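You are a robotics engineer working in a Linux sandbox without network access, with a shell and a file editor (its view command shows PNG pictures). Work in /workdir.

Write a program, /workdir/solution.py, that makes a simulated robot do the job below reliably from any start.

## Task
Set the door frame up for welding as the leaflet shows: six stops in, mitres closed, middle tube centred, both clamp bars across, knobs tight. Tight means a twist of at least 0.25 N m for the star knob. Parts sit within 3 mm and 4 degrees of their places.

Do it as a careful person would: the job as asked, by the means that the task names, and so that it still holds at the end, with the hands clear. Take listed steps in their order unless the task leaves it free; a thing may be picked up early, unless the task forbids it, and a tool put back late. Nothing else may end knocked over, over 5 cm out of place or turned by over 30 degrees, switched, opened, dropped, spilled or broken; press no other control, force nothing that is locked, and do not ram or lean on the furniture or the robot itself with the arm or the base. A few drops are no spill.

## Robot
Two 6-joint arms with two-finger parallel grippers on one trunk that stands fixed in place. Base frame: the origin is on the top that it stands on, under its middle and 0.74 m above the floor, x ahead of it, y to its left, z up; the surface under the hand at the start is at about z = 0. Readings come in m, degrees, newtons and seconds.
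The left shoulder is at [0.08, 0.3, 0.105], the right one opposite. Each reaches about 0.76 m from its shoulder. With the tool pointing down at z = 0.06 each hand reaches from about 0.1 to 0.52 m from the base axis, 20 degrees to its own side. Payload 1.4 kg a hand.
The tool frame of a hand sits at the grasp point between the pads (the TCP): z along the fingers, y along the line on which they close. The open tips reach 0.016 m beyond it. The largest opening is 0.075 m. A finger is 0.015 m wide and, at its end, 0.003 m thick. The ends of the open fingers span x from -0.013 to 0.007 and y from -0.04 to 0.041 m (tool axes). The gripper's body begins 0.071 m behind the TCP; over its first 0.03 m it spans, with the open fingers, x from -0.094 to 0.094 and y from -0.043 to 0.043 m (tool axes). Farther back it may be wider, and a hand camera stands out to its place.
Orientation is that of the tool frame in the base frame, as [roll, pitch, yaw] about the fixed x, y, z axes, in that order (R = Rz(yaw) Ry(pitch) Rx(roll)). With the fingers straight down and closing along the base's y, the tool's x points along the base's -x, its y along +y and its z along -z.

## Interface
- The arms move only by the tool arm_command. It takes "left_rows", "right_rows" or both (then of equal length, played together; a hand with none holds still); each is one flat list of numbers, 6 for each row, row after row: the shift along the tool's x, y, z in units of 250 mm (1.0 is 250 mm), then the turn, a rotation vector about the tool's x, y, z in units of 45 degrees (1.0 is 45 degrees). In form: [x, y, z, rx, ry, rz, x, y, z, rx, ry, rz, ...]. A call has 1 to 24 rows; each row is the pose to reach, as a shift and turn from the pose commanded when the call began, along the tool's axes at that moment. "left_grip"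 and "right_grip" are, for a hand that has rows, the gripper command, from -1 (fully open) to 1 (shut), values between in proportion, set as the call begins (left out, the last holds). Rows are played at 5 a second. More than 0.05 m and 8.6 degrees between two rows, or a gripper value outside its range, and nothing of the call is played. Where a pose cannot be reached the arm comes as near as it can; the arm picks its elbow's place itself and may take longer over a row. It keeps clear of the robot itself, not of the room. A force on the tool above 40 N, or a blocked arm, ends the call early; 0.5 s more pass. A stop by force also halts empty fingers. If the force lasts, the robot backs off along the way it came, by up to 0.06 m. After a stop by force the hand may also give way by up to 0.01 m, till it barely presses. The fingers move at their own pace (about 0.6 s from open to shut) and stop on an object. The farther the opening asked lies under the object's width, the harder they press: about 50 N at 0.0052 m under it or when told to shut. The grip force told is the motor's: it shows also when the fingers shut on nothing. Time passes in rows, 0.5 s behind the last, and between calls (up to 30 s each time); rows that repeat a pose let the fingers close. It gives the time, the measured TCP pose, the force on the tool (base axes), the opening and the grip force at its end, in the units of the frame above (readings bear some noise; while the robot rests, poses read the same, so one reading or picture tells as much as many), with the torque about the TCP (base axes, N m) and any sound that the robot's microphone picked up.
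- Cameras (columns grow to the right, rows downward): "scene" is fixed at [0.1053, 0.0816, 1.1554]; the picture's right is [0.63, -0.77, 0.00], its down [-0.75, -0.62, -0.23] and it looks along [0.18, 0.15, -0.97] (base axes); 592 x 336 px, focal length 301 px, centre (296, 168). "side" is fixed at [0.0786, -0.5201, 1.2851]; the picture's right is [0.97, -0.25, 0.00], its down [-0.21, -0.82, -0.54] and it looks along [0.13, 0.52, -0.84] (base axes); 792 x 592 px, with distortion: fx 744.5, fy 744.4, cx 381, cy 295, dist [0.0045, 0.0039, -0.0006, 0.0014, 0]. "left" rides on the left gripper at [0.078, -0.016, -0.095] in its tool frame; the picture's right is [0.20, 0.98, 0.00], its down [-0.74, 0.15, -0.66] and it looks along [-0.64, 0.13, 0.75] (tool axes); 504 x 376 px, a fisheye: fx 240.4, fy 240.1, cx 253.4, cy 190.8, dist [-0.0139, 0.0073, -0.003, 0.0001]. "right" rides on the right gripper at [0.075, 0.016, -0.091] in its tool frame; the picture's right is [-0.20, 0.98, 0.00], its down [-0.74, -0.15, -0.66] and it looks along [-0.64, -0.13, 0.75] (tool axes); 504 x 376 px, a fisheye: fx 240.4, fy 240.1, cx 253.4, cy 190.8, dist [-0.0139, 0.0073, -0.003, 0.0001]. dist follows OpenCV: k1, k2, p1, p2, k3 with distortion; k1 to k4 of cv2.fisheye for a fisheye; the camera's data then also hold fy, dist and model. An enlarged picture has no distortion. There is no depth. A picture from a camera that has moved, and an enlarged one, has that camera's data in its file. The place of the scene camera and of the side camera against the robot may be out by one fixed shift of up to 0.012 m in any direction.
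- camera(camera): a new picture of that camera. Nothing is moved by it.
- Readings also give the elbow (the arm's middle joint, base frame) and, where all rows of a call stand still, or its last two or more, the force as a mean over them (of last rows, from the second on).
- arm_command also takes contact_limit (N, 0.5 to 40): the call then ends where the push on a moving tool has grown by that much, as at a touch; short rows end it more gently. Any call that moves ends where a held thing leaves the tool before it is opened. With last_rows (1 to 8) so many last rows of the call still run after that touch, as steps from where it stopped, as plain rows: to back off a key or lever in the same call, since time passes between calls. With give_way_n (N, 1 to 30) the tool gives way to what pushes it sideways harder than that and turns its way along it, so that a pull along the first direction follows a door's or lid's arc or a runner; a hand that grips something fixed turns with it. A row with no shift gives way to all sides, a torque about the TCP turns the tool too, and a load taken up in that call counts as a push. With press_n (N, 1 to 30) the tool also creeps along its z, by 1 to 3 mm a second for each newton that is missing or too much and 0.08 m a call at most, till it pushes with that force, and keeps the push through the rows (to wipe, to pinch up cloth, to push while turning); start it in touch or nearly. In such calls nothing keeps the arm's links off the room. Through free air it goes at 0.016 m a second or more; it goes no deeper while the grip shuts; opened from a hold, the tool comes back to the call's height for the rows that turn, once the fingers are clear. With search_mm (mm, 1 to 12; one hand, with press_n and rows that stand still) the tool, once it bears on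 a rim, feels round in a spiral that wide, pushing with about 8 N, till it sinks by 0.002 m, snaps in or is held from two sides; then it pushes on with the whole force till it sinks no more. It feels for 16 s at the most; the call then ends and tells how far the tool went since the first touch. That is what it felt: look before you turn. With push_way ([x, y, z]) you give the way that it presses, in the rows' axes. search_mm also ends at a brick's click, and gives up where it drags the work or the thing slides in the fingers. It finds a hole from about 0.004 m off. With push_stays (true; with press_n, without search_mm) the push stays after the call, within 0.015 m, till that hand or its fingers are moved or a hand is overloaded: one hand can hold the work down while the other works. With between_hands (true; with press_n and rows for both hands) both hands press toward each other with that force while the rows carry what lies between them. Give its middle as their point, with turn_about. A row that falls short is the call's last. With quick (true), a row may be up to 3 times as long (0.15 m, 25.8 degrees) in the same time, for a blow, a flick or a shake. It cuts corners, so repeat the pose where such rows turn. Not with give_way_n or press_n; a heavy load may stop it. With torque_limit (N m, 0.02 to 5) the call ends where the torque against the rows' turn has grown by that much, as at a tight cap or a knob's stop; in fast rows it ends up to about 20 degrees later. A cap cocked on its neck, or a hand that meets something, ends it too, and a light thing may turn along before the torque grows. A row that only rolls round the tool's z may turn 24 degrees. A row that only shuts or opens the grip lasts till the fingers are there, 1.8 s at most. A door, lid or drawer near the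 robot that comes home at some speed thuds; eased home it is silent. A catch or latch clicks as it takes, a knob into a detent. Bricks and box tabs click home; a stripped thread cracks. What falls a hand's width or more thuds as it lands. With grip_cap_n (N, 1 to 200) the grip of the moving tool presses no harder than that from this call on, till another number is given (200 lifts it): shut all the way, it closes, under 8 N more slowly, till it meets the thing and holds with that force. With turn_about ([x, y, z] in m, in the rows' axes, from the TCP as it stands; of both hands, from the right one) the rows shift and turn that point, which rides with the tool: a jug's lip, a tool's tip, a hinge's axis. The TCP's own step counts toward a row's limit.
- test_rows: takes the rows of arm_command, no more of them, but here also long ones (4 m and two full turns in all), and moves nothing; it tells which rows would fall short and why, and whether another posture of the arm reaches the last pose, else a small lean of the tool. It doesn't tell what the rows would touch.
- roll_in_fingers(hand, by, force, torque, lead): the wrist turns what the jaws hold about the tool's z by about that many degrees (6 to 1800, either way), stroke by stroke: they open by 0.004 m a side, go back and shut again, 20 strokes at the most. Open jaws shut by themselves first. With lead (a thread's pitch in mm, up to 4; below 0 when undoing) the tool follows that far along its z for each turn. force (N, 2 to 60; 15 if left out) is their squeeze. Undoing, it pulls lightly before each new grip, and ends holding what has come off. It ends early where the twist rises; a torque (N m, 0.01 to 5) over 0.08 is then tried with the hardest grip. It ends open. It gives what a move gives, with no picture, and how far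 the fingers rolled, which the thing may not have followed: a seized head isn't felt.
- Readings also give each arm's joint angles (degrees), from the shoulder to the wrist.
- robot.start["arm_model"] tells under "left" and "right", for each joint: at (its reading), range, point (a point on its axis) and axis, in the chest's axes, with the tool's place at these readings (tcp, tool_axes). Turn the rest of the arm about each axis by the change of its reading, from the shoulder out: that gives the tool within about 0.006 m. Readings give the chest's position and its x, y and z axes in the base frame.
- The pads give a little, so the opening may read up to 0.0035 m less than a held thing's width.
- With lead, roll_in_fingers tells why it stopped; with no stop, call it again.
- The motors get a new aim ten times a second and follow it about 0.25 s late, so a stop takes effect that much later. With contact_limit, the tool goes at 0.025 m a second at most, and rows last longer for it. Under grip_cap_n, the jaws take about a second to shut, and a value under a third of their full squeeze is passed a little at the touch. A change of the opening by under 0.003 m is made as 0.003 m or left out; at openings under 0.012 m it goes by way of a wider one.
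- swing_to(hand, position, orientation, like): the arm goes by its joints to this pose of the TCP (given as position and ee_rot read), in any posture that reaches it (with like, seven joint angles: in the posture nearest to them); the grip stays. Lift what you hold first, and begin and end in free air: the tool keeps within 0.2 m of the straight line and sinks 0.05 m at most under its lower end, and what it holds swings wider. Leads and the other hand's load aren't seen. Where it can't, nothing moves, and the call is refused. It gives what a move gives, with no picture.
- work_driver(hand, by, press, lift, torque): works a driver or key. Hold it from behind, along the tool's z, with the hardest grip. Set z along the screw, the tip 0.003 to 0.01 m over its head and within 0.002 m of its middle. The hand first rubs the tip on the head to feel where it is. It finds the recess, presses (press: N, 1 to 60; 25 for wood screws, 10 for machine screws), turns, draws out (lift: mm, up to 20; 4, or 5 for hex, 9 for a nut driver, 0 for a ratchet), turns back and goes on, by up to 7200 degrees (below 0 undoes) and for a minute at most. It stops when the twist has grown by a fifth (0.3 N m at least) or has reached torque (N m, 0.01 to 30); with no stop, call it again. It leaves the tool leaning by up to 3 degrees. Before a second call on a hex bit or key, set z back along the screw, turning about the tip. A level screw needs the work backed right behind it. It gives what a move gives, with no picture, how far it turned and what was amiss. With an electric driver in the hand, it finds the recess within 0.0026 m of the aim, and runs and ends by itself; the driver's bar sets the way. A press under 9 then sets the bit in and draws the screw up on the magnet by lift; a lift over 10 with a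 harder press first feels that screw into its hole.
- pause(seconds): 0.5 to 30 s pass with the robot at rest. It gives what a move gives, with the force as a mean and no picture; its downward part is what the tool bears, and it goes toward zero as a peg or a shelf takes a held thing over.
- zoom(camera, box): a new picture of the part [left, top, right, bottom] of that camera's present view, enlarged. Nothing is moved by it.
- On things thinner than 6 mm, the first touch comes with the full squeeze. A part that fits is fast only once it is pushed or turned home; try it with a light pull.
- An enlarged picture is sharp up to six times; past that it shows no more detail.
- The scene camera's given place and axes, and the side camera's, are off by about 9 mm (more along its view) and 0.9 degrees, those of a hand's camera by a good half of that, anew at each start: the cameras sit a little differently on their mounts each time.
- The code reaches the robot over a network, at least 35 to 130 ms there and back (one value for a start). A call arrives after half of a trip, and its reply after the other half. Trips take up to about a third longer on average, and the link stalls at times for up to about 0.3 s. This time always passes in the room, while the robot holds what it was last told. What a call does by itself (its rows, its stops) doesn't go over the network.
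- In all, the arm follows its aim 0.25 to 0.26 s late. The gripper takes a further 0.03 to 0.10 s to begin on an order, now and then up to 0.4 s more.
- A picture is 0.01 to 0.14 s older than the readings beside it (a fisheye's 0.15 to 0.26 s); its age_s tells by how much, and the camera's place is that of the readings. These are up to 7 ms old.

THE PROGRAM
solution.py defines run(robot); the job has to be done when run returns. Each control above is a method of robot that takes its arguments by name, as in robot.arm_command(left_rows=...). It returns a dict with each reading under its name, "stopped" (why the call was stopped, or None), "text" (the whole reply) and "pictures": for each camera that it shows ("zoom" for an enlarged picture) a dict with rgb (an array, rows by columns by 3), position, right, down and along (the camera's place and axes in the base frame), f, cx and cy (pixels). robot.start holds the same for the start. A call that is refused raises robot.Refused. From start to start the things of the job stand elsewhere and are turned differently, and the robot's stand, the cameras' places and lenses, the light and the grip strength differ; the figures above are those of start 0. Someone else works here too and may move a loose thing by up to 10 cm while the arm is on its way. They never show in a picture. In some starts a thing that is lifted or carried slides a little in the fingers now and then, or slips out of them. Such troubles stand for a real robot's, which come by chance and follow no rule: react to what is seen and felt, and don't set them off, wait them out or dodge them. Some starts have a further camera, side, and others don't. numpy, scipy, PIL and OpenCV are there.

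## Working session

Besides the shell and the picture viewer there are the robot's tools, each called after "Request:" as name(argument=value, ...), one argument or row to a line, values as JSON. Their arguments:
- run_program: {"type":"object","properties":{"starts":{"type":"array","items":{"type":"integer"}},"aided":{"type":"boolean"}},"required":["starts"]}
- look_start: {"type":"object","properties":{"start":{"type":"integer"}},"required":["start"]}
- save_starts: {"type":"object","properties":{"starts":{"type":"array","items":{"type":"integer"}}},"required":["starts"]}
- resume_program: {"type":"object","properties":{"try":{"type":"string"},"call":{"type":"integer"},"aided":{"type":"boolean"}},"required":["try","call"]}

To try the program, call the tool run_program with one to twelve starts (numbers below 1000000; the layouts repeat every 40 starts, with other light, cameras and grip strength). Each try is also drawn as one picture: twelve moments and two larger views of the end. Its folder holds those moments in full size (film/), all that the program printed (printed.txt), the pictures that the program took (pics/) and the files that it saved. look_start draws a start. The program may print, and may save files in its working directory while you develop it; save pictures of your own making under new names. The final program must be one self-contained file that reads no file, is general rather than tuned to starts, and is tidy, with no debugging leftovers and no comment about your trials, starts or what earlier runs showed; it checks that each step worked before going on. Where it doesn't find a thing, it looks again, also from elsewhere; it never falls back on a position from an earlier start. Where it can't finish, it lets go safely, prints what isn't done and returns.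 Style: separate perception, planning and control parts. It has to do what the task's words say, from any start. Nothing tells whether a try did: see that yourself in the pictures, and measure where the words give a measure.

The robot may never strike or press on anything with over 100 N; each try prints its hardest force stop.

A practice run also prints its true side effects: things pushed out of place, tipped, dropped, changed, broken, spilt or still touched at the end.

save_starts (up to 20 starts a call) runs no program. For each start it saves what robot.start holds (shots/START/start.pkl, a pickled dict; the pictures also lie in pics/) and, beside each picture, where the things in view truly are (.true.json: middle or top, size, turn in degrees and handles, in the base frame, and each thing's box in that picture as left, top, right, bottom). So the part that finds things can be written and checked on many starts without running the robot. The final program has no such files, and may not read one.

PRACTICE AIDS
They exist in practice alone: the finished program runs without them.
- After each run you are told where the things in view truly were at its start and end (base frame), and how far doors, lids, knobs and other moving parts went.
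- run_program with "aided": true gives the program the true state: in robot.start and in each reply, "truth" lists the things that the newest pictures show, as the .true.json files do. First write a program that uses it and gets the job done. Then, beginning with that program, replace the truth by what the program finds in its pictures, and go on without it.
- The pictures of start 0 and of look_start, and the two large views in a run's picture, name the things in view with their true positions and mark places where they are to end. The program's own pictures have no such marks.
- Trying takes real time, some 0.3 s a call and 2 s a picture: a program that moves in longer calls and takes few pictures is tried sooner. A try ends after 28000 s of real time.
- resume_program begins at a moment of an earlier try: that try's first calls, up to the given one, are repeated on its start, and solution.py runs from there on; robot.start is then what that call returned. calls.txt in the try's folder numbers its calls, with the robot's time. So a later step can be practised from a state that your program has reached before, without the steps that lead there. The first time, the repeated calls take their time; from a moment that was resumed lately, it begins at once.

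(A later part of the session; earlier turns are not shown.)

Request:
run_program(
  starts=[110,111,112,113,115,116,117,118,119,120,121,138],
)

```text
start 110: the program ran to its end; ended at 2337 s after 1635 calls; force stops 0; side effects: none; picture: runs/047_start110/film.png
truly, at the start (base frame, m): round stop middle [0.151, 0.074, 0.021], turned 133.0 degrees; round stop middle [0.125, 0.135, 0.021], turned 106.0 degrees; round stop middle [0.148, 0.021, 0.021], turned -99.0 degrees; round stop middle [0.082, -0.055, 0.021], turned 155.0 degrees; round stop middle [0.205, 0.005, 0.021], turned 101.0 degrees; round stop middle [0.398, -0.325, 0.021], turned -94.0 degrees; long frame tube middle [0.474, 0.549, 0.01], turned 88.0 degrees; long frame tube middle [0.419, 0.478, 0.01], turned -97.0 degrees; short frame tube middle [0.304, 0.434, 0.01], turned 121.0 degrees; short frame tube middle [0.183, 0.424, 0.01], turned 38.0 degrees; middle tube middle [0.258, 0.576, 0.01], turned -4.0 degrees; clamp bar middle [0.494, 0.051, 0.006], turned 153.0 degrees; clamp bar middle [0.471, -0.191, 0.006], turned 70.0 degrees; star knob middle [0.266, -0.225, 0.015], turned -67.0 degrees; star knob middle [0.489, -0.061, 0.015], turned -16.0 degrees
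truly, at the end (base frame, m): round stop middle [0.425, 0.225, 0.03], turned 178.0 degrees; round stop middle [0.275, 0.075, 0.03], turned 106.0 degrees; round stop middle [0.325, 0.025, 0.03], turned -144.0 degrees; round stop middle [0.375, 0.275, 0.03], turned -115.0 degrees; round stop middle [0.275, 0.225, 0.03], turned 56.0 degrees; round stop middle [0.425, 0.075, 0.03], turned 101.0 degrees; long frame tube middle [0.297, 0.15, 0.034], turned -90.0 degrees; long frame tube middle [0.403, 0.151, 0.034], turned 90.0 degrees; short frame tube middle [0.35, 0.048, 0.034], turned -1.0 degrees; short frame tube middle [0.35, 0.252, 0.034], turned -180.0 degrees; middle tube middle [0.351, 0.15, 0.034], turned 0.0 degrees; clamp bar middle [0.349, 0.1, 0.05], turned 90.0 degrees; clamp bar middle [0.35, 0.199, 0.05], turned -90.0 degrees; star knob middle [0.35, 0.2, 0.07], turned 20.0 degrees; star knob middle [0.35, 0.1, 0.07], turned -17.0 degrees
Looking again: the long tube does not show in the fingers as it should.
Looking again: stopped in row 5 (left hand): the held thing left the tool; the commanded pose is now the measured one.
The door frame is set up.

start 111: the program ran to its end; ended at 2206 s after 1568 calls; force stops 0; side effects: none; picture: runs/047_start111/film.png
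truly, at the start (base frame, m): round stop middle [0.163, 0.026, 0.021], turned 130.0 degrees; round stop middle [0.204, 0.194, 0.021], turned 46.0 degrees; round stop middle [0.114, 0.144, 0.021], turned -125.0 degrees; round stop middle [0.189, -0.166, 0.021], turned 104.0 degrees; round stop middle [0.238, -0.137, 0.021], turned -87.0 degrees; round stop middle [0.451, -0.035, 0.021], turned 157.0 degrees; long frame tube middle [0.478, 0.662, 0.01], turned -109.0 degrees; long frame tube middle [0.38, 0.562, 0.01], turned -85.0 degrees; short frame tube middle [0.317, 0.548, 0.01], turned -97.0 degrees; short frame tube middle [0.108, 0.474, 0.01], turned 122.0 degrees; middle tube middle [0.187, 0.282, 0.01], turned -35.0 degrees; clamp bar middle [0.594, 0.017, 0.006], turned -151.0 degrees; clamp bar middle [0.518, 0.164, 0.006], turned 8.0 degrees; star knob middle [0.379, -0.027, 0.015], turned 91.0 degrees; star knob middle [0.464, -0.149, 0.015], turned -154.0 degrees; door frame leaflet middle [0.672, 0.325, 0.133], turned -89.0 degrees
truly, at the end (base frame, m): round stop middle [0.425, 0.175, 0.03], turned 174.0 degrees; round stop middle [0.275, 0.325, 0.03], turned -1.0 degrees; round stop middle [0.275, 0.175, 0.03], turned -8.0 degrees; round stop middle [0.325, 0.125, 0.03], turned -32.0 degrees; round stop middle [0.375, 0.375, 0.03], turned 167.0 degrees; round stop middle [0.425, 0.325, 0.03], turned 53.0 degrees; long frame tube middle [0.297, 0.249, 0.034], turned -90.0 degrees; long frame tube middle [0.403, 0.249, 0.034], turned 90.0 degrees; short frame tube middle [0.35, 0.352, 0.034], turned -180.0 degrees; short frame tube middle [0.35, 0.147, 0.034], turned -1.0 degrees; middle tube middle [0.351, 0.25, 0.034], turned 0.0 degrees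; clamp bar middle [0.35, 0.2, 0.05], turned -90.0 degrees; clamp bar middle [0.351, 0.3, 0.05], turned -90.0 degrees; star knob middle [0.35, 0.3, 0.07], turned -95.0 degrees; star knob middle [0.35, 0.2, 0.07], turned -155.0 degrees
Looking again: a long tube has slid too far in the fingers.
The door frame is set up.

start 112: the program ran to its end; ended at 2274 s after 1474 calls; force stops 0; side effects: none; picture: runs/047_start112/film.png
truly, at the start (base frame, m): round stop middle [0.133, 0.045, 0.021], turned 15.0 degrees; round stop middle [0.199, 0.015, 0.021], turned -10.0 degrees; round stop middle [0.199, 0.172, 0.021], turned 95.0 degrees; round stop middle [0.155, -0.11, 0.021], turned 89.0 degrees; round stop middle [0.138, 0.106, 0.021], turned 15.0 degrees; round stop middle [0.113, -0.146, 0.021], turned -89.0 degrees; long frame tube middle [0.479, 0.582, 0.01], turned 117.0 degrees; long frame tube middle [0.382, 0.583, 0.01], turned -90.0 degrees; short frame tube middle [0.33, 0.497, 0.01], turned -103.0 degrees; short frame tube middle [0.162, 0.505, 0.01], turned 41.0 degrees; middle tube middle [0.228, 0.615, 0.01], turned -85.0 degrees; clamp bar middle [0.512, 0.115, 0.006], turned 13.0 degrees; clamp bar middle [0.437, -0.166, 0.006], turned 13.0 degrees; star knob middle [0.28, -0.175, 0.015], turned -9.0 degrees; star knob middle [0.645, -0.036, 0.015], turned -140.0 degrees; door frame leaflet middle [0.669, 0.326, 0.133], turned -87.0 degrees
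truly, at the end (base frame, m): round stop middle [0.425, 0.175, 0.03], turned 147.0 degrees; round stop middle [0.425, 0.325, 0.03], turned 18.0 degrees; round stop middle [0.275, 0.325, 0.03], turned 94.0 degrees; round stop middle [0.325, 0.125, 0.03], turned 73.0 degrees; round stop middle [0.275, 0.175, 0.03], turned 14.0 degrees; round stop middle [0.375, 0.375, 0.03], turned 105.0 degrees; long frame tube middle [0.297, 0.249, 0.034], turned -90.0 degrees; long frame tube middle [0.403, 0.25, 0.034], turned 90.0 degrees; short frame tube middle [0.35, 0.352, 0.034], turned -179.0 degrees; short frame tube middle [0.351, 0.148, 0.034], turned 0.0 degrees; middle tube middle [0.351, 0.25, 0.034], turned -180.0 degrees; clamp bar middle [0.349, 0.3, 0.05], turned 90.0 degrees; clamp bar middle [0.349, 0.2, 0.05], turned 90.0 degrees; star knob middle [0.35, 0.3, 0.07], turned 88.0 degrees; star knob middle [0.35, 0.2, 0.07], turned -144.0 degrees
The door frame is set up.

start 113: the program ran to its end; ended at 2078 s after 1419 calls; force stops 0; side effects: none; picture: runs/047_start113/film.png
truly, at the start (base frame, m): round stop middle [0.179, -0.08, 0.021], turned 161.0 degrees; round stop middle [0.142, 0.252, 0.021], turned 129.0 degrees; round stop middle [0.15, 0.071, 0.021], turned -125.0 degrees; round stop middle [0.232, 0.116, 0.021], turned 32.0 degrees; round stop middle [0.052, 0.119, 0.021], turned -118.0 degrees; round stop middle [0.226, -0.132, 0.021], turned 94.0 degrees; long frame tube middle [0.478, 0.544, 0.01], turned 78.0 degrees; long frame tube middle [0.389, 0.565, 0.01], turned -87.0 degrees; short frame tube middle [0.329, 0.533, 0.01], turned 94.0 degrees; short frame tube middle [0.183, 0.47, 0.01], turned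 -104.0 degrees; middle tube middle [0.221, 0.661, 0.01], turned -73.0 degrees; clamp bar middle [0.5, 0.319, 0.006], turned 13.0 degrees; clamp bar middle [0.541, 0.017, 0.006], turned -105.0 degrees; star knob middle [0.325, -0.192, 0.015], turned 171.0 degrees; star knob middle [0.458, -0.12, 0.015], turned 83.0 degrees; door frame leaflet middle [0.656, 0.331, 0.133], turned -85.0 degrees
truly, at the end (base frame, m): round stop middle [0.425, 0.325, 0.03], turned 11.0 degrees; round stop middle [0.375, 0.375, 0.03], turned 55.0 degrees; round stop middle [0.275, 0.175, 0.03], turned -34.0 degrees; round stop middle [0.275, 0.325, 0.03], turned 33.0 degrees; round stop middle [0.425, 0.175, 0.03], turned -44.0 degrees; round stop middle [0.325, 0.125, 0.03], turned -55.0 degrees; long frame tube middle [0.296, 0.25, 0.034], turned -90.0 degrees; long frame tube middle [0.403, 0.25, 0.034], turned 90.0 degrees; short frame tube middle [0.35, 0.149, 0.034], turned 0.0 degrees; short frame tube middle [0.35, 0.352, 0.034], turned -179.0 degrees; middle tube middle [0.35, 0.25, 0.034], turned -180.0 degrees; clamp bar middle [0.351, 0.2, 0.05], turned -90.0 degrees; clamp bar middle [0.35, 0.3, 0.05], turned -90.0 degrees; star knob middle [0.35, 0.3, 0.07], turned 42.0 degrees; star knob middle [0.35, 0.2, 0.07], turned 72.0 degrees
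The door frame is set up.

start 115: the program ran to its end; ended at 2322 s after 1480 calls; force stops 0; side effects: none; picture: runs/047_start115/film.png
truly, at the start (base frame, m): round stop middle [0.175, -0.125, 0.021], turned -95.0 degrees; round stop middle [0.233, -0.539, 0.021], turned -23.0 degrees; round stop middle [0.159, -0.194, 0.021], turned 88.0 degrees; round stop middle [0.121, -0.472, 0.021], turned 65.0 degrees; round stop middle [0.506, -0.235, 0.012], turned -88.0 degrees; round stop middle [0.29, -0.333, 0.021], turned -33.0 degrees; long frame tube middle [0.502, 0.182, 0.01], turned -134.0 degrees; long frame tube middle [0.39, 0.16, 0.01], turned -90.0 degrees; short frame tube middle [0.31, 0.102, 0.01], turned -68.0 degrees; short frame tube middle [0.15, -0.008, 0.01], turned 26.0 degrees; middle tube middle [0.325, 0.277, 0.01], turned -105.0 degrees; clamp bar middle [0.485, -0.439, 0.006], turned -102.0 degrees; clamp bar middle [0.492, -0.124, 0.006], turned -178.0 degrees; star knob middle [0.538, -0.618, 0.015], turned -145.0 degrees; star knob middle [0.498, -0.292, 0.015], turned -12.0 degrees; door frame leaflet middle [0.659, -0.145, 0.133], turned -83.0 degrees
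truly, at the end (base frame, m): round stop middle [0.275, -0.075, 0.03], turned 114.0 degrees; round stop middle [0.375, -0.025, 0.03], turned -142.0 degrees; round stop middle [0.425, -0.225, 0.03], turned -166.0 degrees; round stop middle [0.325, -0.275, 0.03], turned -145.0 degrees; round stop middle [0.425, -0.075, 0.03], turned 132.0 degrees; round stop middle [0.275, -0.225, 0.03], turned -78.0 degrees; long frame tube middle [0.403, -0.151, 0.034], turned 90.0 degrees; long frame tube middle [0.297, -0.15, 0.034], turned -90.0 degrees; short frame tube middle [0.35, -0.049, 0.034], turned 180.0 degrees; short frame tube middle [0.35, -0.252, 0.034], turned 0.0 degrees; middle tube middle [0.35, -0.151, 0.034], turned 1.0 degrees; clamp bar middle [0.35, -0.099, 0.05], turned -90.0 degrees; clamp bar middle [0.35, -0.199, 0.05], turned -90.0 degrees; star knob middle [0.35, -0.1, 0.07], turned -141.0 degrees; star knob middle [0.35, -0.2, 0.07], turned -83.0 degrees
The door frame is set up.

start 116: the program ran to its end; ended at 2183 s after 1452 calls; force stops 0; side effects: none; picture: runs/047_start116/film.png
truly, at the start (base frame, m): round stop middle [0.313, -0.659, 0.021], turned 83.0 degrees; round stop middle [0.118, -0.488, 0.021], turned 104.0 degrees; round stop middle [0.178, -0.5, 0.021], turned -176.0 degrees; round stop middle [0.222, -0.516, 0.021], turned -66.0 degrees; round stop middle [0.478, -0.488, 0.021], turned -76.0 degrees; round stop middle [0.392, -0.471, 0.021], turned -58.0 degrees; long frame tube middle [0.496, 0.168, 0.01], turned -115.0 degrees; long frame tube middle [0.38, 0.083, 0.01], turned -91.0 degrees; short frame tube middle [0.315, 0.026, 0.01], turned -86.0 degrees; short frame tube middle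 [0.117, -0.122, 0.01], turned -83.0 degrees; middle tube middle [0.196, 0.139, 0.01], turned -124.0 degrees; clamp bar middle [0.491, -0.209, 0.006], turned -172.0 degrees; clamp bar middle [0.441, -0.588, 0.006], turned -100.0 degrees; star knob middle [0.598, -0.641, 0.015], turned -46.0 degrees; star knob middle [0.48, -0.416, 0.015], turned -54.0 degrees
truly, at the end (base frame, m): round stop middle [0.325, -0.375, 0.03], turned -98.0 degrees; round stop middle [0.425, -0.175, 0.03], turned -33.0 degrees; round stop middle [0.425, -0.325, 0.03], turned -132.0 degrees; round stop middle [0.275, -0.325, 0.03], turned -112.0 degrees; round stop middle [0.375, -0.125, 0.03], turned -46.0 degrees; round stop middle [0.275, -0.175, 0.03], turned -102.0 degrees; long frame tube middle [0.403, -0.25, 0.034], turned 90.0 degrees; long frame tube middle [0.297, -0.25, 0.034], turned -90.0 degrees; short frame tube middle [0.349, -0.148, 0.034], turned -180.0 degrees; short frame tube middle [0.35, -0.352, 0.034], turned 0.0 degrees; middle tube middle [0.35, -0.25, 0.034], turned -180.0 degrees; clamp bar middle [0.35, -0.3, 0.05], turned -90.0 degrees; clamp bar middle [0.35, -0.2, 0.05], turned -90.0 degrees; star knob middle [0.35, -0.3, 0.07], turned 107.0 degrees; star knob middle [0.35, -0.2, 0.07], turned -21.0 degrees
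The door frame is set up.

start 117: the program ran to its end; ended at 2076 s after 1541 calls; force stops 0; side effects: none; picture: runs/047_start117/film.png
truly, at the start (base frame, m): round stop middle [0.096, 0.052, 0.021], turned -148.0 degrees; round stop middle [0.081, -0.068, 0.021], turned -50.0 degrees; round stop middle [0.198, -0.143, 0.021], turned -149.0 degrees; round stop middle [0.191, -0.049, 0.021], turned -79.0 degrees; round stop middle [0.208, 0.107, 0.021], turned 164.0 degrees; round stop middle [0.575, -0.038, 0.021], turned 116.0 degrees; long frame tube middle [0.495, 0.531, 0.01], turned 87.0 degrees; long frame tube middle [0.41, 0.603, 0.01], turned -89.0 degrees; short frame tube middle [0.335, 0.568, 0.01], turned -96.0 degrees; short frame tube middle [0.268, 0.549, 0.01], turned -86.0 degrees; middle tube middle [0.143, 0.665, 0.01], turned 10.0 degrees; clamp bar middle [0.399, 0.055, 0.006], turned -81.0 degrees; clamp bar middle [0.467, -0.175, 0.006], turned -23.0 degrees; star knob middle [0.456, -0.015, 0.015], turned -65.0 degrees; star knob middle [0.502, 0.133, 0.015], turned 22.0 degrees; door frame leaflet middle [0.655, 0.257, 0.133], turned -91.0 degrees
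truly, at the end (base frame, m): round stop middle [0.425, 0.175, 0.03], turned -40.0 degrees; round stop middle [0.325, 0.125, 0.03], turned 175.0 degrees; round stop middle [0.275, 0.325, 0.03], turned 138.0 degrees; round stop middle [0.425, 0.325, 0.03], turned 146.0 degrees; round stop middle [0.275, 0.175, 0.03], turned 119.0 degrees; round stop middle [0.375, 0.375, 0.03], turned 156.0 degrees; long frame tube middle [0.297, 0.25, 0.034], turned -90.0 degrees; long frame tube middle [0.403, 0.249, 0.034], turned 90.0 degrees; short frame tube middle [0.349, 0.148, 0.034], turned 0.0 degrees; short frame tube middle [0.351, 0.352, 0.034], turned -179.0 degrees; middle tube middle [0.351, 0.25, 0.034], turned 0.0 degrees; clamp bar middle [0.35, 0.3, 0.05], turned -90.0 degrees; clamp bar middle [0.351, 0.2, 0.05], turned 90.0 degrees; star knob middle [0.35, 0.2, 0.07], turned -126.0 degrees; star knob middle [0.35, 0.3, 0.07], turned 31.0 degrees
Looking again: a stop is not where it was seen.
Looking again: stopped in row 5 (left hand): the held thing left the tool; the commanded pose is now the measured one.
The door frame is set up.

start 118: the program ran to its end; ended at 2626 s after 1800 calls; force stops 0; side effects: none; picture: runs/047_start118/film.png
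truly, at the start (base frame, m): round stop middle [0.212, -0.036, 0.021], turned 78.0 degrees; round stop middle [0.205, 0.05, 0.021], turned 26.0 degrees; round stop middle [0.54, 0.098, 0.021], turned -33.0 degrees; round stop middle [0.219, -0.178, 0.021], turned 131.0 degrees; round stop middle [0.29, -0.045, 0.021], turned -26.0 degrees; round stop middle [0.45, -0.271, 0.021], turned -113.0 degrees; long frame tube middle [0.601, 0.489, 0.01], turned 67.0 degrees; long frame tube middle [0.463, 0.381, 0.01], turned -75.0 degrees; short frame tube middle [0.214, 0.349, 0.01], turned 31.0 degrees; short frame tube middle [0.233, 0.442, 0.01], turned 7.0 degrees; middle tube middle [0.311, 0.548, 0.01], turned 85.0 degrees; clamp bar middle [0.446, -0.078, 0.006], turned -82.0 degrees; clamp bar middle [0.5, -0.232, 0.006], turned -178.0 degrees; star knob middle [0.499, 0.01, 0.015], turned 25.0 degrees; star knob middle [0.396, -0.184, 0.015], turned -40.0 degrees; door frame leaflet middle [0.677, 0.098, 0.133], turned -89.0 degrees
truly, at the end (base frame, m): round stop middle [0.425, 0.225, 0.03], turned 107.0 degrees; round stop middle [0.275, 0.225, 0.03], turned -19.0 degrees; round stop middle [0.375, 0.275, 0.03], turned -32.0 degrees; round stop middle [0.325, 0.025, 0.03], turned -109.0 degrees; round stop middle [0.275, 0.075, 0.03], turned 139.0 degrees; round stop middle [0.425, 0.075, 0.03], turned -52.0 degrees; long frame tube middle [0.403, 0.15, 0.034], turned 90.0 degrees; long frame tube middle [0.297, 0.151, 0.034], turned -90.0 degrees; short frame tube middle [0.351, 0.252, 0.034], turned -180.0 degrees; short frame tube middle [0.35, 0.048, 0.034], turned 0.0 degrees; middle tube middle [0.349, 0.15, 0.034], turned 0.0 degrees; clamp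 bar middle [0.349, 0.2, 0.05], turned -90.0 degrees; clamp bar middle [0.35, 0.1, 0.05], turned 90.0 degrees; star knob middle [0.35, 0.1, 0.07], turned -17.0 degrees; star knob middle [0.35, 0.2, 0.07], turned -96.0 degrees
The door frame is set up.

start 119: the program ran to its end; ended at 2186 s after 1530 calls; force stops 0; side effects: none; picture: runs/047_start119/film.png
truly, at the start (base frame, m): round stop middle [0.209, -0.105, 0.021], turned 89.0 degrees; round stop middle [0.167, -0.216, 0.021], turned -10.0 degrees; round stop middle [0.147, 0.004, 0.021], turned -145.0 degrees; round stop middle [0.283, -0.043, 0.021], turned -52.0 degrees; round stop middle [0.223, 0.002, 0.021], turned -135.0 degrees; round stop middle [0.094, 0.024, 0.021], turned 12.0 degrees; long frame tube middle [0.452, 0.5, 0.01], turned 94.0 degrees; long frame tube middle [0.403, 0.484, 0.01], turned -87.0 degrees; short frame tube middle [0.321, 0.433, 0.01], turned -85.0 degrees; short frame tube middle [0.186, 0.419, 0.01], turned -159.0 degrees; middle tube middle [0.275, 0.611, 0.01], turned -87.0 degrees; clamp bar middle [0.515, -0.06, 0.006], turned 134.0 degrees; clamp bar middle [0.441, -0.288, 0.006], turned -179.0 degrees; star knob middle [0.391, -0.176, 0.015], turned 100.0 degrees; star knob middle [0.506, -0.219, 0.015], turned 35.0 degrees
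truly, at the end (base frame, m): round stop middle [0.325, 0.025, 0.03], turned -16.0 degrees; round stop middle [0.425, 0.075, 0.03], turned -40.0 degrees; round stop middle [0.425, 0.225, 0.03], turned 50.0 degrees; round stop middle [0.275, 0.075, 0.03], turned 113.0 degrees; round stop middle [0.275, 0.225, 0.03], turned 30.0 degrees; round stop middle [0.375, 0.275, 0.03], turned 87.0 degrees; long frame tube middle [0.297, 0.149, 0.034], turned -90.0 degrees; long frame tube middle [0.403, 0.15, 0.034], turned 90.0 degrees; short frame tube middle [0.351, 0.048, 0.034], turned 0.0 degrees; short frame tube middle [0.35, 0.252, 0.034], turned -179.0 degrees; middle tube middle [0.351, 0.151, 0.034], turned -180.0 degrees; clamp bar middle [0.35, 0.1, 0.05], turned 89.0 degrees; clamp bar middle [0.349, 0.2, 0.05], turned -90.0 degrees; star knob middle [0.35, 0.2, 0.07], turned 65.0 degrees; star knob middle [0.35, 0.1, 0.07], turned -83.0 degrees
The door frame is set up.

start 120: the program ran to its end; ended at 2385 s after 1735 calls; force stops 0; side effects: none; picture: runs/047_start120/film.png
truly, at the start (base frame, m): round stop middle [0.201, 0.041, 0.021], turned 44.0 degrees; round stop middle [0.232, 0.277, 0.021], turned 131.0 degrees; round stop middle [0.182, 0.229, 0.021], turned 52.0 degrees; round stop middle [0.404, 0.034, 0.021], turned -169.0 degrees; round stop middle [0.142, 0.117, 0.021], turned 77.0 degrees; round stop middle [0.402, -0.249, 0.021], turned -46.0 degrees; long frame tube middle [0.567, 0.555, 0.01], turned -35.0 degrees; long frame tube middle [0.408, 0.572, 0.01], turned -100.0 degrees; short frame tube middle [0.153, 0.438, 0.01], turned 52.0 degrees; short frame tube middle [0.204, 0.584, 0.01],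 turned -15.0 degrees; middle tube middle [0.211, 0.715, 0.01], turned -134.0 degrees; clamp bar middle [0.151, -0.056, 0.006], turned 165.0 degrees; clamp bar middle [0.431, -0.137, 0.006], turned 103.0 degrees; star knob middle [0.234, -0.167, 0.015], turned 164.0 degrees; star knob middle [0.415, -0.028, 0.015], turned 92.0 degrees; door frame leaflet middle [0.623, 0.182, 0.133], turned -76.0 degrees
truly, at the end (base frame, m): round stop middle [0.425, 0.325, 0.03], turned 74.0 degrees; round stop middle [0.425, 0.175, 0.03], turned 26.0 degrees; round stop middle [0.275, 0.325, 0.03], turned 36.0 degrees; round stop middle [0.375, 0.375, 0.03], turned -168.0 degrees; round stop middle [0.275, 0.175, 0.03], turned 33.0 degrees; round stop middle [0.325, 0.125, 0.03], turned 164.0 degrees; long frame tube middle [0.297, 0.25, 0.034], turned -90.0 degrees; long frame tube middle [0.403, 0.25, 0.034], turned 90.0 degrees; short frame tube middle [0.35, 0.352, 0.034], turned 180.0 degrees; short frame tube middle [0.35, 0.148, 0.034], turned 0.0 degrees; middle tube middle [0.35, 0.25, 0.034], turned -179.0 degrees; clamp bar middle [0.35, 0.3, 0.05], turned -90.0 degrees; clamp bar middle [0.35, 0.201, 0.05], turned -90.0 degrees; star knob middle [0.35, 0.2, 0.07], turned 112.0 degrees; star knob middle [0.378, -0.005, 0.015], turned 144.0 degrees
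Looking again: a stop is not where it was seen.
Looking again: stopped in row 14 (left hand): the held thing left the tool; the commanded pose is now the measured one.
Looking again: a star knob lies otherwise than it seemed.
Looking again: a star knob lies otherwise than it seemed.
Looking again: a star knob lies otherwise than it seemed.
Looking again: a star knob lies otherwise than it seemed.
Looking again: a star knob lies otherwise than it seemed.
Looking again: a star knob lies otherwise than it seemed.
Looking again: a star knob lies otherwise than it seemed.
Looking again: a star knob lies otherwise than it seemed.
Not done: no star knob at the left stud.

start 121: the program ran to its end; ended at 2309 s after 1594 calls; force stops 0; side effects: none; picture: runs/047_start121/film.png
truly, at the start (base frame, m): round stop middle [0.183, -0.385, 0.021], turned 55.0 degrees; round stop middle [0.177, -0.251, 0.021], turned 174.0 degrees; round stop middle [0.19, -0.206, 0.021], turned -176.0 degrees; round stop middle [0.316, -0.148, 0.012], turned 1.0 degrees; round stop middle [0.182, 0.116, 0.021], turned -107.0 degrees; round stop middle [0.376, -0.376, 0.021], turned 94.0 degrees; long frame tube middle [0.467, 0.415, 0.01], turned 74.0 degrees; long frame tube middle [0.392, 0.377, 0.01], turned -88.0 degrees; short frame tube middle [0.33, 0.32, 0.01], turned -90.0 degrees; short frame tube middle [0.156, 0.213, 0.01], turned 56.0 degrees; middle tube middle [0.227, 0.479, 0.01], turned -97.0 degrees; clamp bar middle [0.454, -0.161, 0.006], turned 116.0 degrees; clamp bar middle [0.43, -0.257, 0.006], turned -107.0 degrees; star knob middle [0.518, -0.343, 0.015], turned -55.0 degrees; star knob middle [0.446, -0.348, 0.015], turned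 -135.0 degrees; door frame leaflet middle [0.67, 0.0, 0.133], turned -90.0 degrees
truly, at the end (base frame, m): round stop middle [0.275, 0.125, 0.03], turned -35.0 degrees; round stop middle [0.425, -0.025, 0.03], turned -5.0 degrees; round stop middle [0.275, -0.025, 0.03], turned 95.0 degrees; round stop middle [0.425, 0.125, 0.03], turned 146.0 degrees; round stop middle [0.375, 0.175, 0.03], turned 154.0 degrees; round stop middle [0.325, -0.075, 0.03], turned 49.0 degrees; long frame tube middle [0.403, 0.05, 0.034], turned 90.0 degrees; long frame tube middle [0.297, 0.05, 0.034], turned -90.0 degrees; short frame tube middle [0.349, 0.153, 0.034], turned -179.0 degrees; short frame tube middle [0.35, -0.052, 0.034], turned 0.0 degrees; middle tube middle [0.351, 0.05, 0.034], turned -180.0 degrees; clamp bar middle [0.35, 0.0, 0.05], turned 90.0 degrees; clamp bar middle [0.35, 0.099, 0.05], turned -90.0 degrees; star knob middle [0.35, 0.1, 0.07], turned -30.0 degrees; star knob middle [0.35, 0.0, 0.07], turned 163.0 degrees
Looking again: a stop is not where it was seen.
The door frame is set up.

start 138: the program ran to its end; ended at 2333 s after 1610 calls; force stops 0; side effects: none; picture: runs/047_start138/film.png
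truly, at the start (base frame, m): round stop middle [0.156, 0.211, 0.021], turned 163.0 degrees; round stop middle [0.215, -0.209, 0.021], turned 140.0 degrees; round stop middle [0.37, -0.242, 0.021], turned 71.0 degrees; round stop middle [0.293, -0.357, 0.021], turned 35.0 degrees; round stop middle [0.161, -0.211, 0.021], turned 152.0 degrees; round stop middle [0.476, -0.101, 0.021], turned -157.0 degrees; long frame tube middle [0.554, 0.471, 0.01], turned 8.0 degrees; long frame tube middle [0.283, 0.466, 0.01], turned -90.0 degrees; short frame tube middle [0.404, 0.418, 0.01], turned -97.0 degrees; short frame tube middle [0.162, 0.469, 0.01], turned 16.0 degrees; middle tube middle [0.18, 0.301, 0.01], turned 133.0 degrees; clamp bar middle [0.493, 0.032, 0.006], turned 167.0 degrees; clamp bar middle [0.442, -0.182, 0.006], turned -98.0 degrees; star knob middle [0.171, -0.071, 0.015], turned -71.0 degrees; star knob middle [0.606, -0.118, 0.015], turned -45.0 degrees; door frame leaflet middle [0.652, 0.158, 0.133], turned -89.0 degrees
truly, at the end (base frame, m): round stop middle [0.375, 0.275, 0.03], turned -29.0 degrees; round stop middle [0.275, 0.075, 0.03], turned 80.0 degrees; round stop middle [0.325, 0.025, 0.03], turned -51.0 degrees; round stop middle [0.275, 0.225, 0.03], turned -89.0 degrees; round stop middle [0.425, 0.225, 0.03], turned 106.0 degrees; round stop middle [0.425, 0.075, 0.03], turned -6.0 degrees; long frame tube middle [0.297, 0.15, 0.034], turned -90.0 degrees; long frame tube middle [0.403, 0.15, 0.034], turned 90.0 degrees; short frame tube middle [0.35, 0.252, 0.034], turned -180.0 degrees; short frame tube middle [0.35, 0.048, 0.034], turned 0.0 degrees; middle tube middle [0.35, 0.149, 0.034], turned 180.0 degrees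; clamp bar middle [0.35, 0.199, 0.05], turned 90.0 degrees; clamp bar middle [0.349, 0.099, 0.05], turned -90.0 degrees; star knob middle [0.35, 0.2, 0.07], turned 88.0 degrees; star knob middle [0.35, 0.1, 0.07], turned 122.0 degrees
Looking again: a stop is not where it was seen.
Looking again: a long tube has slid too far in the fingers.
Looking again: stopped in row 5 (left hand): the held thing left the tool; the commanded pose is now the measured one.
The door frame is set up.
```

```bash
cd /workdir && grep -n "PRINT" runs/047_start120/log.txt | head -20; tail -150 runs/047_start120/log.txt | grep -v "move_to\|settle" | cut -c1-230 | tail -90
```

```text
102:  342  264  PRINT Looking again: a stop is not where it was seen.
573: 1289 1114  PRINT Looking again: stopped in row 14 (left hand): the held thing left the tool; the commanded pose is now the measured one.
611: 1329 1142  PRINT Looking again: a star knob lies otherwise than it seemed.
762: 1817 1369  PRINT Looking again: a star knob lies otherwise than it seemed.
813: 1905 1426  PRINT Looking again: a star knob lies otherwise than it seemed.
864: 1998 1489  PRINT Looking again: a star knob lies otherwise than it seemed.
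915: 2083 1546  PRINT Looking again: a star knob lies otherwise than it seemed.
966: 2186 1613  PRINT Looking again: a star knob lies otherwise than it seemed.
1017: 2276 1670  PRINT Looking again: a star knob lies otherwise than it seemed.
1068: 2368 1730  PRINT Looking again: a star knob lies otherwise than it seemed.
1070: 2385 1735  PRINT Not done: no star knob at the left stud.
 2204 1632  planned, search refused/ok [0, 0] cpu 9
 2204 1632  rake left star knob [392. -50.  19.] [382. -11.  19.]
 2218 1633   set_opening -> 0.0 w 0.0
 2230 1638   fit#404 star knob share 0.65 moved [ 1.1 -0.9  1.6  0.  -0.   0.5]
 2250 1647   anchor -> left [ 0.03  0.05  0.4  -0.15  0.08 -0.07] None
 2250 1665   seats s68/100 s71/100 s79/100 s62/100 s75/100 s86/100 l64/100 l86/100 s85/100 s74/100 m62/100 c86/100 c93/100 s10/0 s75/100
 2250 1665  survey -> n=15 new: stark[393,15,14] seated: lon(52.9 0.1 0.1|0.2) lon(-53.1 0.9 0.0|0.9) sho(0.2 102.1 0.1|0.5) sho(-0.5 -101.1 0.2|0.9) mid(-0.5 0.1 1.0|0.8) cla(-0.3 -48.9 -0.0|1.1) cla(-0.6 51.0 -0.3|1.3) sta(-1.3 
 2250 1665  move left star knob None at [393.  15.  14.] lean 10 gap 16 q [41. 39. 73. 60. 94.  4.] ==> left star knob the left stud at [358. 294.  71.] lean 10 gap 16 q [ -1.   6. 106.  64. 102.  58.]
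 2265 1666   set_opening -> 52.0 w 52.2
 2276 1670   fit#405 star knob share 0.30 moved [-1.5 -1.7 -6.5  0.   0.   1.3]
 2276 1670   fit#406 star knob share 0.47 moved [  1.3  -4.5 -12.5   0.    0.   -0.1]
 2276 1670   fit#407 star knob share 0.43 moved [  1.1  -4.4 -12.4   0.    0.   22.9]
 2276 1670   fit#408 star knob share 0.45 moved [  1.3  -4.5 -12.5   0.    0.    3.6]
 2276 1670   fit#409 star knob share 0.20 moved [ -3.6  -2.4  -4.2   0.    0.  -11.8]
 2276 1670   fit#410 star knob share 0.14 moved [12.  -2.1 -5.8  0.  -0.   5.8]
 2276 1670   fit#411 star knob share 0.15 moved [ 5.7  0.7 -1.2  0.  -0.  -0.6]
 2276 1670   fit#412 star knob share 0.12 moved [-0.8  4.4  0.7 -0.  -0.  -2.6]
 2276 1670   fit#413 star knob share 0.22 moved [-2.3 -0.7 -0.6  0.   0.   6.2]
 2276 1670   fit#414 star knob share 0.17 moved [-3.9 -6.1 -4.5  0.   0.  -2.7]
 2276 1670   fit#415 star knob share 0.13 moved [-3.4 -2.2 -9.9 -0.  -0.  -7.7]
 2276 1670   fit#416 star knob share 0.19 moved [-3.5  0.9  4.6 -0.   0.  -0.6]
 2276 1670   fit#417 star knob share 0.15 moved [-4.7 -6.8 -8.3  0.  -0.   4.1]
 2276 1670   fit#418 star knob share 0.19 moved [-2.4 -7.9 -7.8 -0.   0.   0.6]
 2276 1670   fit#419 star knob share 0.13 moved [-4.3 -6.2  1.8 -0.   0.  -5.5]
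 2276 1670   fit#420 star knob share 0.13 moved [-2.5 -7.1  3.3 -0.   0.   1.1]
 2276 1670   fit#421 star knob share 0.15 moved [-0.9 -0.8  1.9 -0.   0.   4.4]
 2276 1670   fit#422 star knob share 0.19 moved [ 4.2 -3.4 -6.4  0.   0.  -1.7]
 2276 1670   fit#423 star knob share 0.14 moved [ 1.1 -0.   4.  -0.  -0.   5.3]
 2276 1670   fit#424 star knob share 0.14 moved [ -2.6   4.3  -3.3   0.   -0.  -15.7]
 2276 1670   fit#425 star knob share 0.14 moved [ 0.2 -6.4 -3.7 -0.   0.  -1.4]
 2276 1670   fit#426 star knob share 0.11 moved [-1.6  2.4 -1.9  0.  -0.   4.6]
 2276 1670   fit#427 star knob share 0.16 moved [ -2.7  -0.9  -7.5  -0.    0.  -10.3]
 2276 1670   fit#428 star knob share 0.11 moved [ 0.8 -1.4 -2.7  0.   0.   6.3]
 2276 1670   fit#429 star knob share 0.14 moved [ 4.  -3.2 -5.  -0.  -0.  -4.2]
 2276 1670   fit#430 star knob share 0.11 moved [-11.9  -6.8   2.1  -0.    0.    2.9]
 2276 1670   fit#431 star knob share 0.17 moved [-0.8 -7.1 -1.5  0.  -0.  -7. ]
 2276 1670   fit#432 star knob share 0.16 moved [-0.9 -6.1  1.1  0.   0.  -6.2]
 2276 1670   fit#433 star knob share 0.11 moved [ 2.7 -0.8 -0.1 -0.   0.  -8.3]
 2276 1670   fit#434 star knob share 0.62 moved [ 1.4 -4.6  3.   0.   0.  21.9]
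 2276 1670   fit#435 star knob share 0.64 moved [ 1.4 -4.6  3.   0.   0.   2.4]
 2276 1670   fit#436 star knob share 0.65 moved [  2.   -4.9   2.2   0.    0.  -16.2]
 2276 1670  PRINT Looking again: a star knob lies otherwise than it seemed.
 2293 1675   anchor -> left [ 0.06 -0.14  0.04  0.   -0.11 -0.04] None
 2293 1689   seats s68/100 s71/100 s78/100 s63/100 s76/100 s85/100 l64/100 l87/100 s85/100 s73/100 m65/100 c86/100 c91/100 s72/100
 2293 1689  survey -> n=15 new: stark[392,14,14] seated: lon(52.9 0.0 0.1|0.2) lon(-53.1 0.9 0.0|0.9) sho(0.2 102.1 0.1|0.5) sho(-0.5 -101.1 0.2|0.9) mid(-0.4 0.1 1.0|0.8) cla(-0.3 -48.9 -0.0|1.1) cla(-0.6 51.0 -0.3|1.3) sta(-1.4 
 2293 1689  planned, search refused/ok [0, 0] cpu 10
 2293 1689  rake right star knob [388.  53.  19.] [377.  14.  19.]
 2308 1690   set_opening -> 0.0 w 0.0
 2319 1695   fit#437 star knob share 0.59 moved [ 0.  -3.5 -4.7  0.   0.   0.2]
 2343 1707   anchor -> right [ 0.05 -0.05 -0.09  0.14  0.07 -0.14] None
 2343 1725   seats s69/100 s72/100 s79/100 s61/100 s75/100 s86/100 l62/100 l87/100 s85/100 s74/100 m62/100 c86/100 c91/100 s12/0 s69/100
 2343 1725  survey -> n=15 new: stark[388,-9,14] seated: lon(52.9 0.1 0.1|0.2) lon(-53.1 0.9 0.0|1.0) sho(0.2 102.1 0.1|0.5) sho(-0.5 -101.1 0.2|0.9) mid(-0.4 0.1 1.0|0.8) cla(-0.3 -48.9 -0.0|1.1) cla(-0.6 51.0 -0.3|1.3) sta(-1.4 
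 2343 1725  move left star knob None at [388.  -9.  14.] lean 10 gap 16 q [ 43.  42.  68.  68. 102.  65.] ==> left star knob the left stud at [358. 294.  71.] lean 10 gap 16 q [ -1.   6. 106.  64. 102.  58.]
 2357 1726   set_opening -> 52.0 w 52.2
 2368 1730   fit#438 star knob share 0.21 moved [-6.  -5.1 -4.1  0.   0.   1.2]
 2368 1730   fit#439 star knob share 0.18 moved [-4.1 -3.7 -7.2  0.   0.   3.4]
 2368 1730   fit#440 star knob share 0.15 moved [-0.4 -9.1  1.4  0.   0.  -0.4]
 2368 1730   fit#441 star knob share 0.10 moved [-6.9 -2.7 -5.1  0.   0.   5.9]
 2368 1730   fit#442 star knob share 0.16 moved [-3.  -1.6 -0.7  0.   0.  10.6]
 2368 1730   fit#443 star knob share 0.12 moved [ 8.1 -1.7 -3.4 -0.  -0.  -2.8]
 2368 1730   fit#444 star knob share 0.12 moved [-4.6 -3.5  1.   0.   0.   4.5]
 2368 1730   fit#445 star knob share 0.14 moved [ 3.3  5.8 -5.2 -0.  -0.   4.4]
 2368 1730   fit#446 star knob share 0.14 moved [-4.1  2.1 -0.   0.  -0.   5.1]
 2368 1730   fit#447 star knob share 0.15 moved [-5.2  0.3 -7.5 -0.   0.  -5.8]
 2368 1730   fit#448 star knob share 0.15 moved [ -0.8 -10.5   0.    0.   -0.    8.7]
 2368 1730   fit#449 star knob share 0.18 moved [ 1.2 -3.2 -0.7 -0.  -0.  -8.8]
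 2368 1730   fit#450 star knob share 0.14 moved [-3.2 -6.9  0.8  0.  -0.   7. ]
 2368 1730   fit#451 star knob share 0.17 moved [-1.8 -3.6  5.6  0.   0.  -2.3]
 2368 1730   fit#452 star knob share 0.13 moved [ 0.7  4.4 -8.1  0.   0.  11.3]
 2368 1730   fit#453 star knob share 0.17 moved [-1.5 -9.7 -2.4  0.   0.  11.1]
 2368 1730   fit#454 star knob share 0.15 moved [ 5.2 -4.  -8.9 -0.  -0.  -7.2]
 2368 1730   fit#455 star knob share 0.14 moved [-0.  -6.5  0.7  0.   0.  -9.8]
 2368 1730   fit#456 star knob share 0.10 moved [-0.5 -7.4  2.  -0.  -0.   1.4]
 2368 1730   fit#457 star knob share 0.11 moved [-4.2 -1.5  2.4  0.   0.  -2.1]
 2368 1730   fit#458 star knob share 0.16 moved [ 0.7  3.7 -7.2  0.  -0.   5.1]
 2368 1730   fit#459 star knob share 0.14 moved [ 1.8 14.2 -1.7  0.   0.   7.8]
 2368 1730   fit#460 star knob share 0.13 moved [-0.7 -7.9 -1.7 -0.  -0.  -5.2]
 2368 1730   fit#461 star knob share 0.12 moved [ 8.  -3.7 -8.6 -0.   0.  -6. ]
 2368 1730   fit#462 star knob share 0.14 moved [ -9.9 -12.   -2.   -0.   -0.   -3.4]
 2368 1730   fit#463 star knob share 0.13 moved [ 1.6  8.5 -4.4  0.   0.   6.1]
 2368 1730   fit#464 star knob share 0.12 moved [ 0.9 -8.7 -7.6 -0.   0.   0.8]
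 2368 1730   fit#465 star knob share 0.16 moved [  0.6 -12.1   3.2  -0.   -0.    4.8]
 2368 1730   fit#466 star knob share 0.16 moved [ 0.8 -6.2 -2.7  0.   0.  -6.3]
 2368 1730   fit#467 star knob share 0.50 moved [ 0.1 -3.   1.4  0.   0.  20.4]
 2368 1730   fit#468 star knob share 0.63 moved [-0.  -3.1  1.6  0.   0.   4. ]
 2368 1730   fit#469 star knob share 0.64 moved [ -0.   -3.    1.6   0.   -0.  -16. ]
 2368 1730  PRINT Looking again: a star knob lies otherwise than it seemed.
 2385 1735  anchor -> left [-0.   -0.02  0.22 -0.1  -0.12 -0.1 ] None
 2385 1735  PRINT Not done: no star knob at the left stud.
 2385 1735  END real 1549 cpu 375
```

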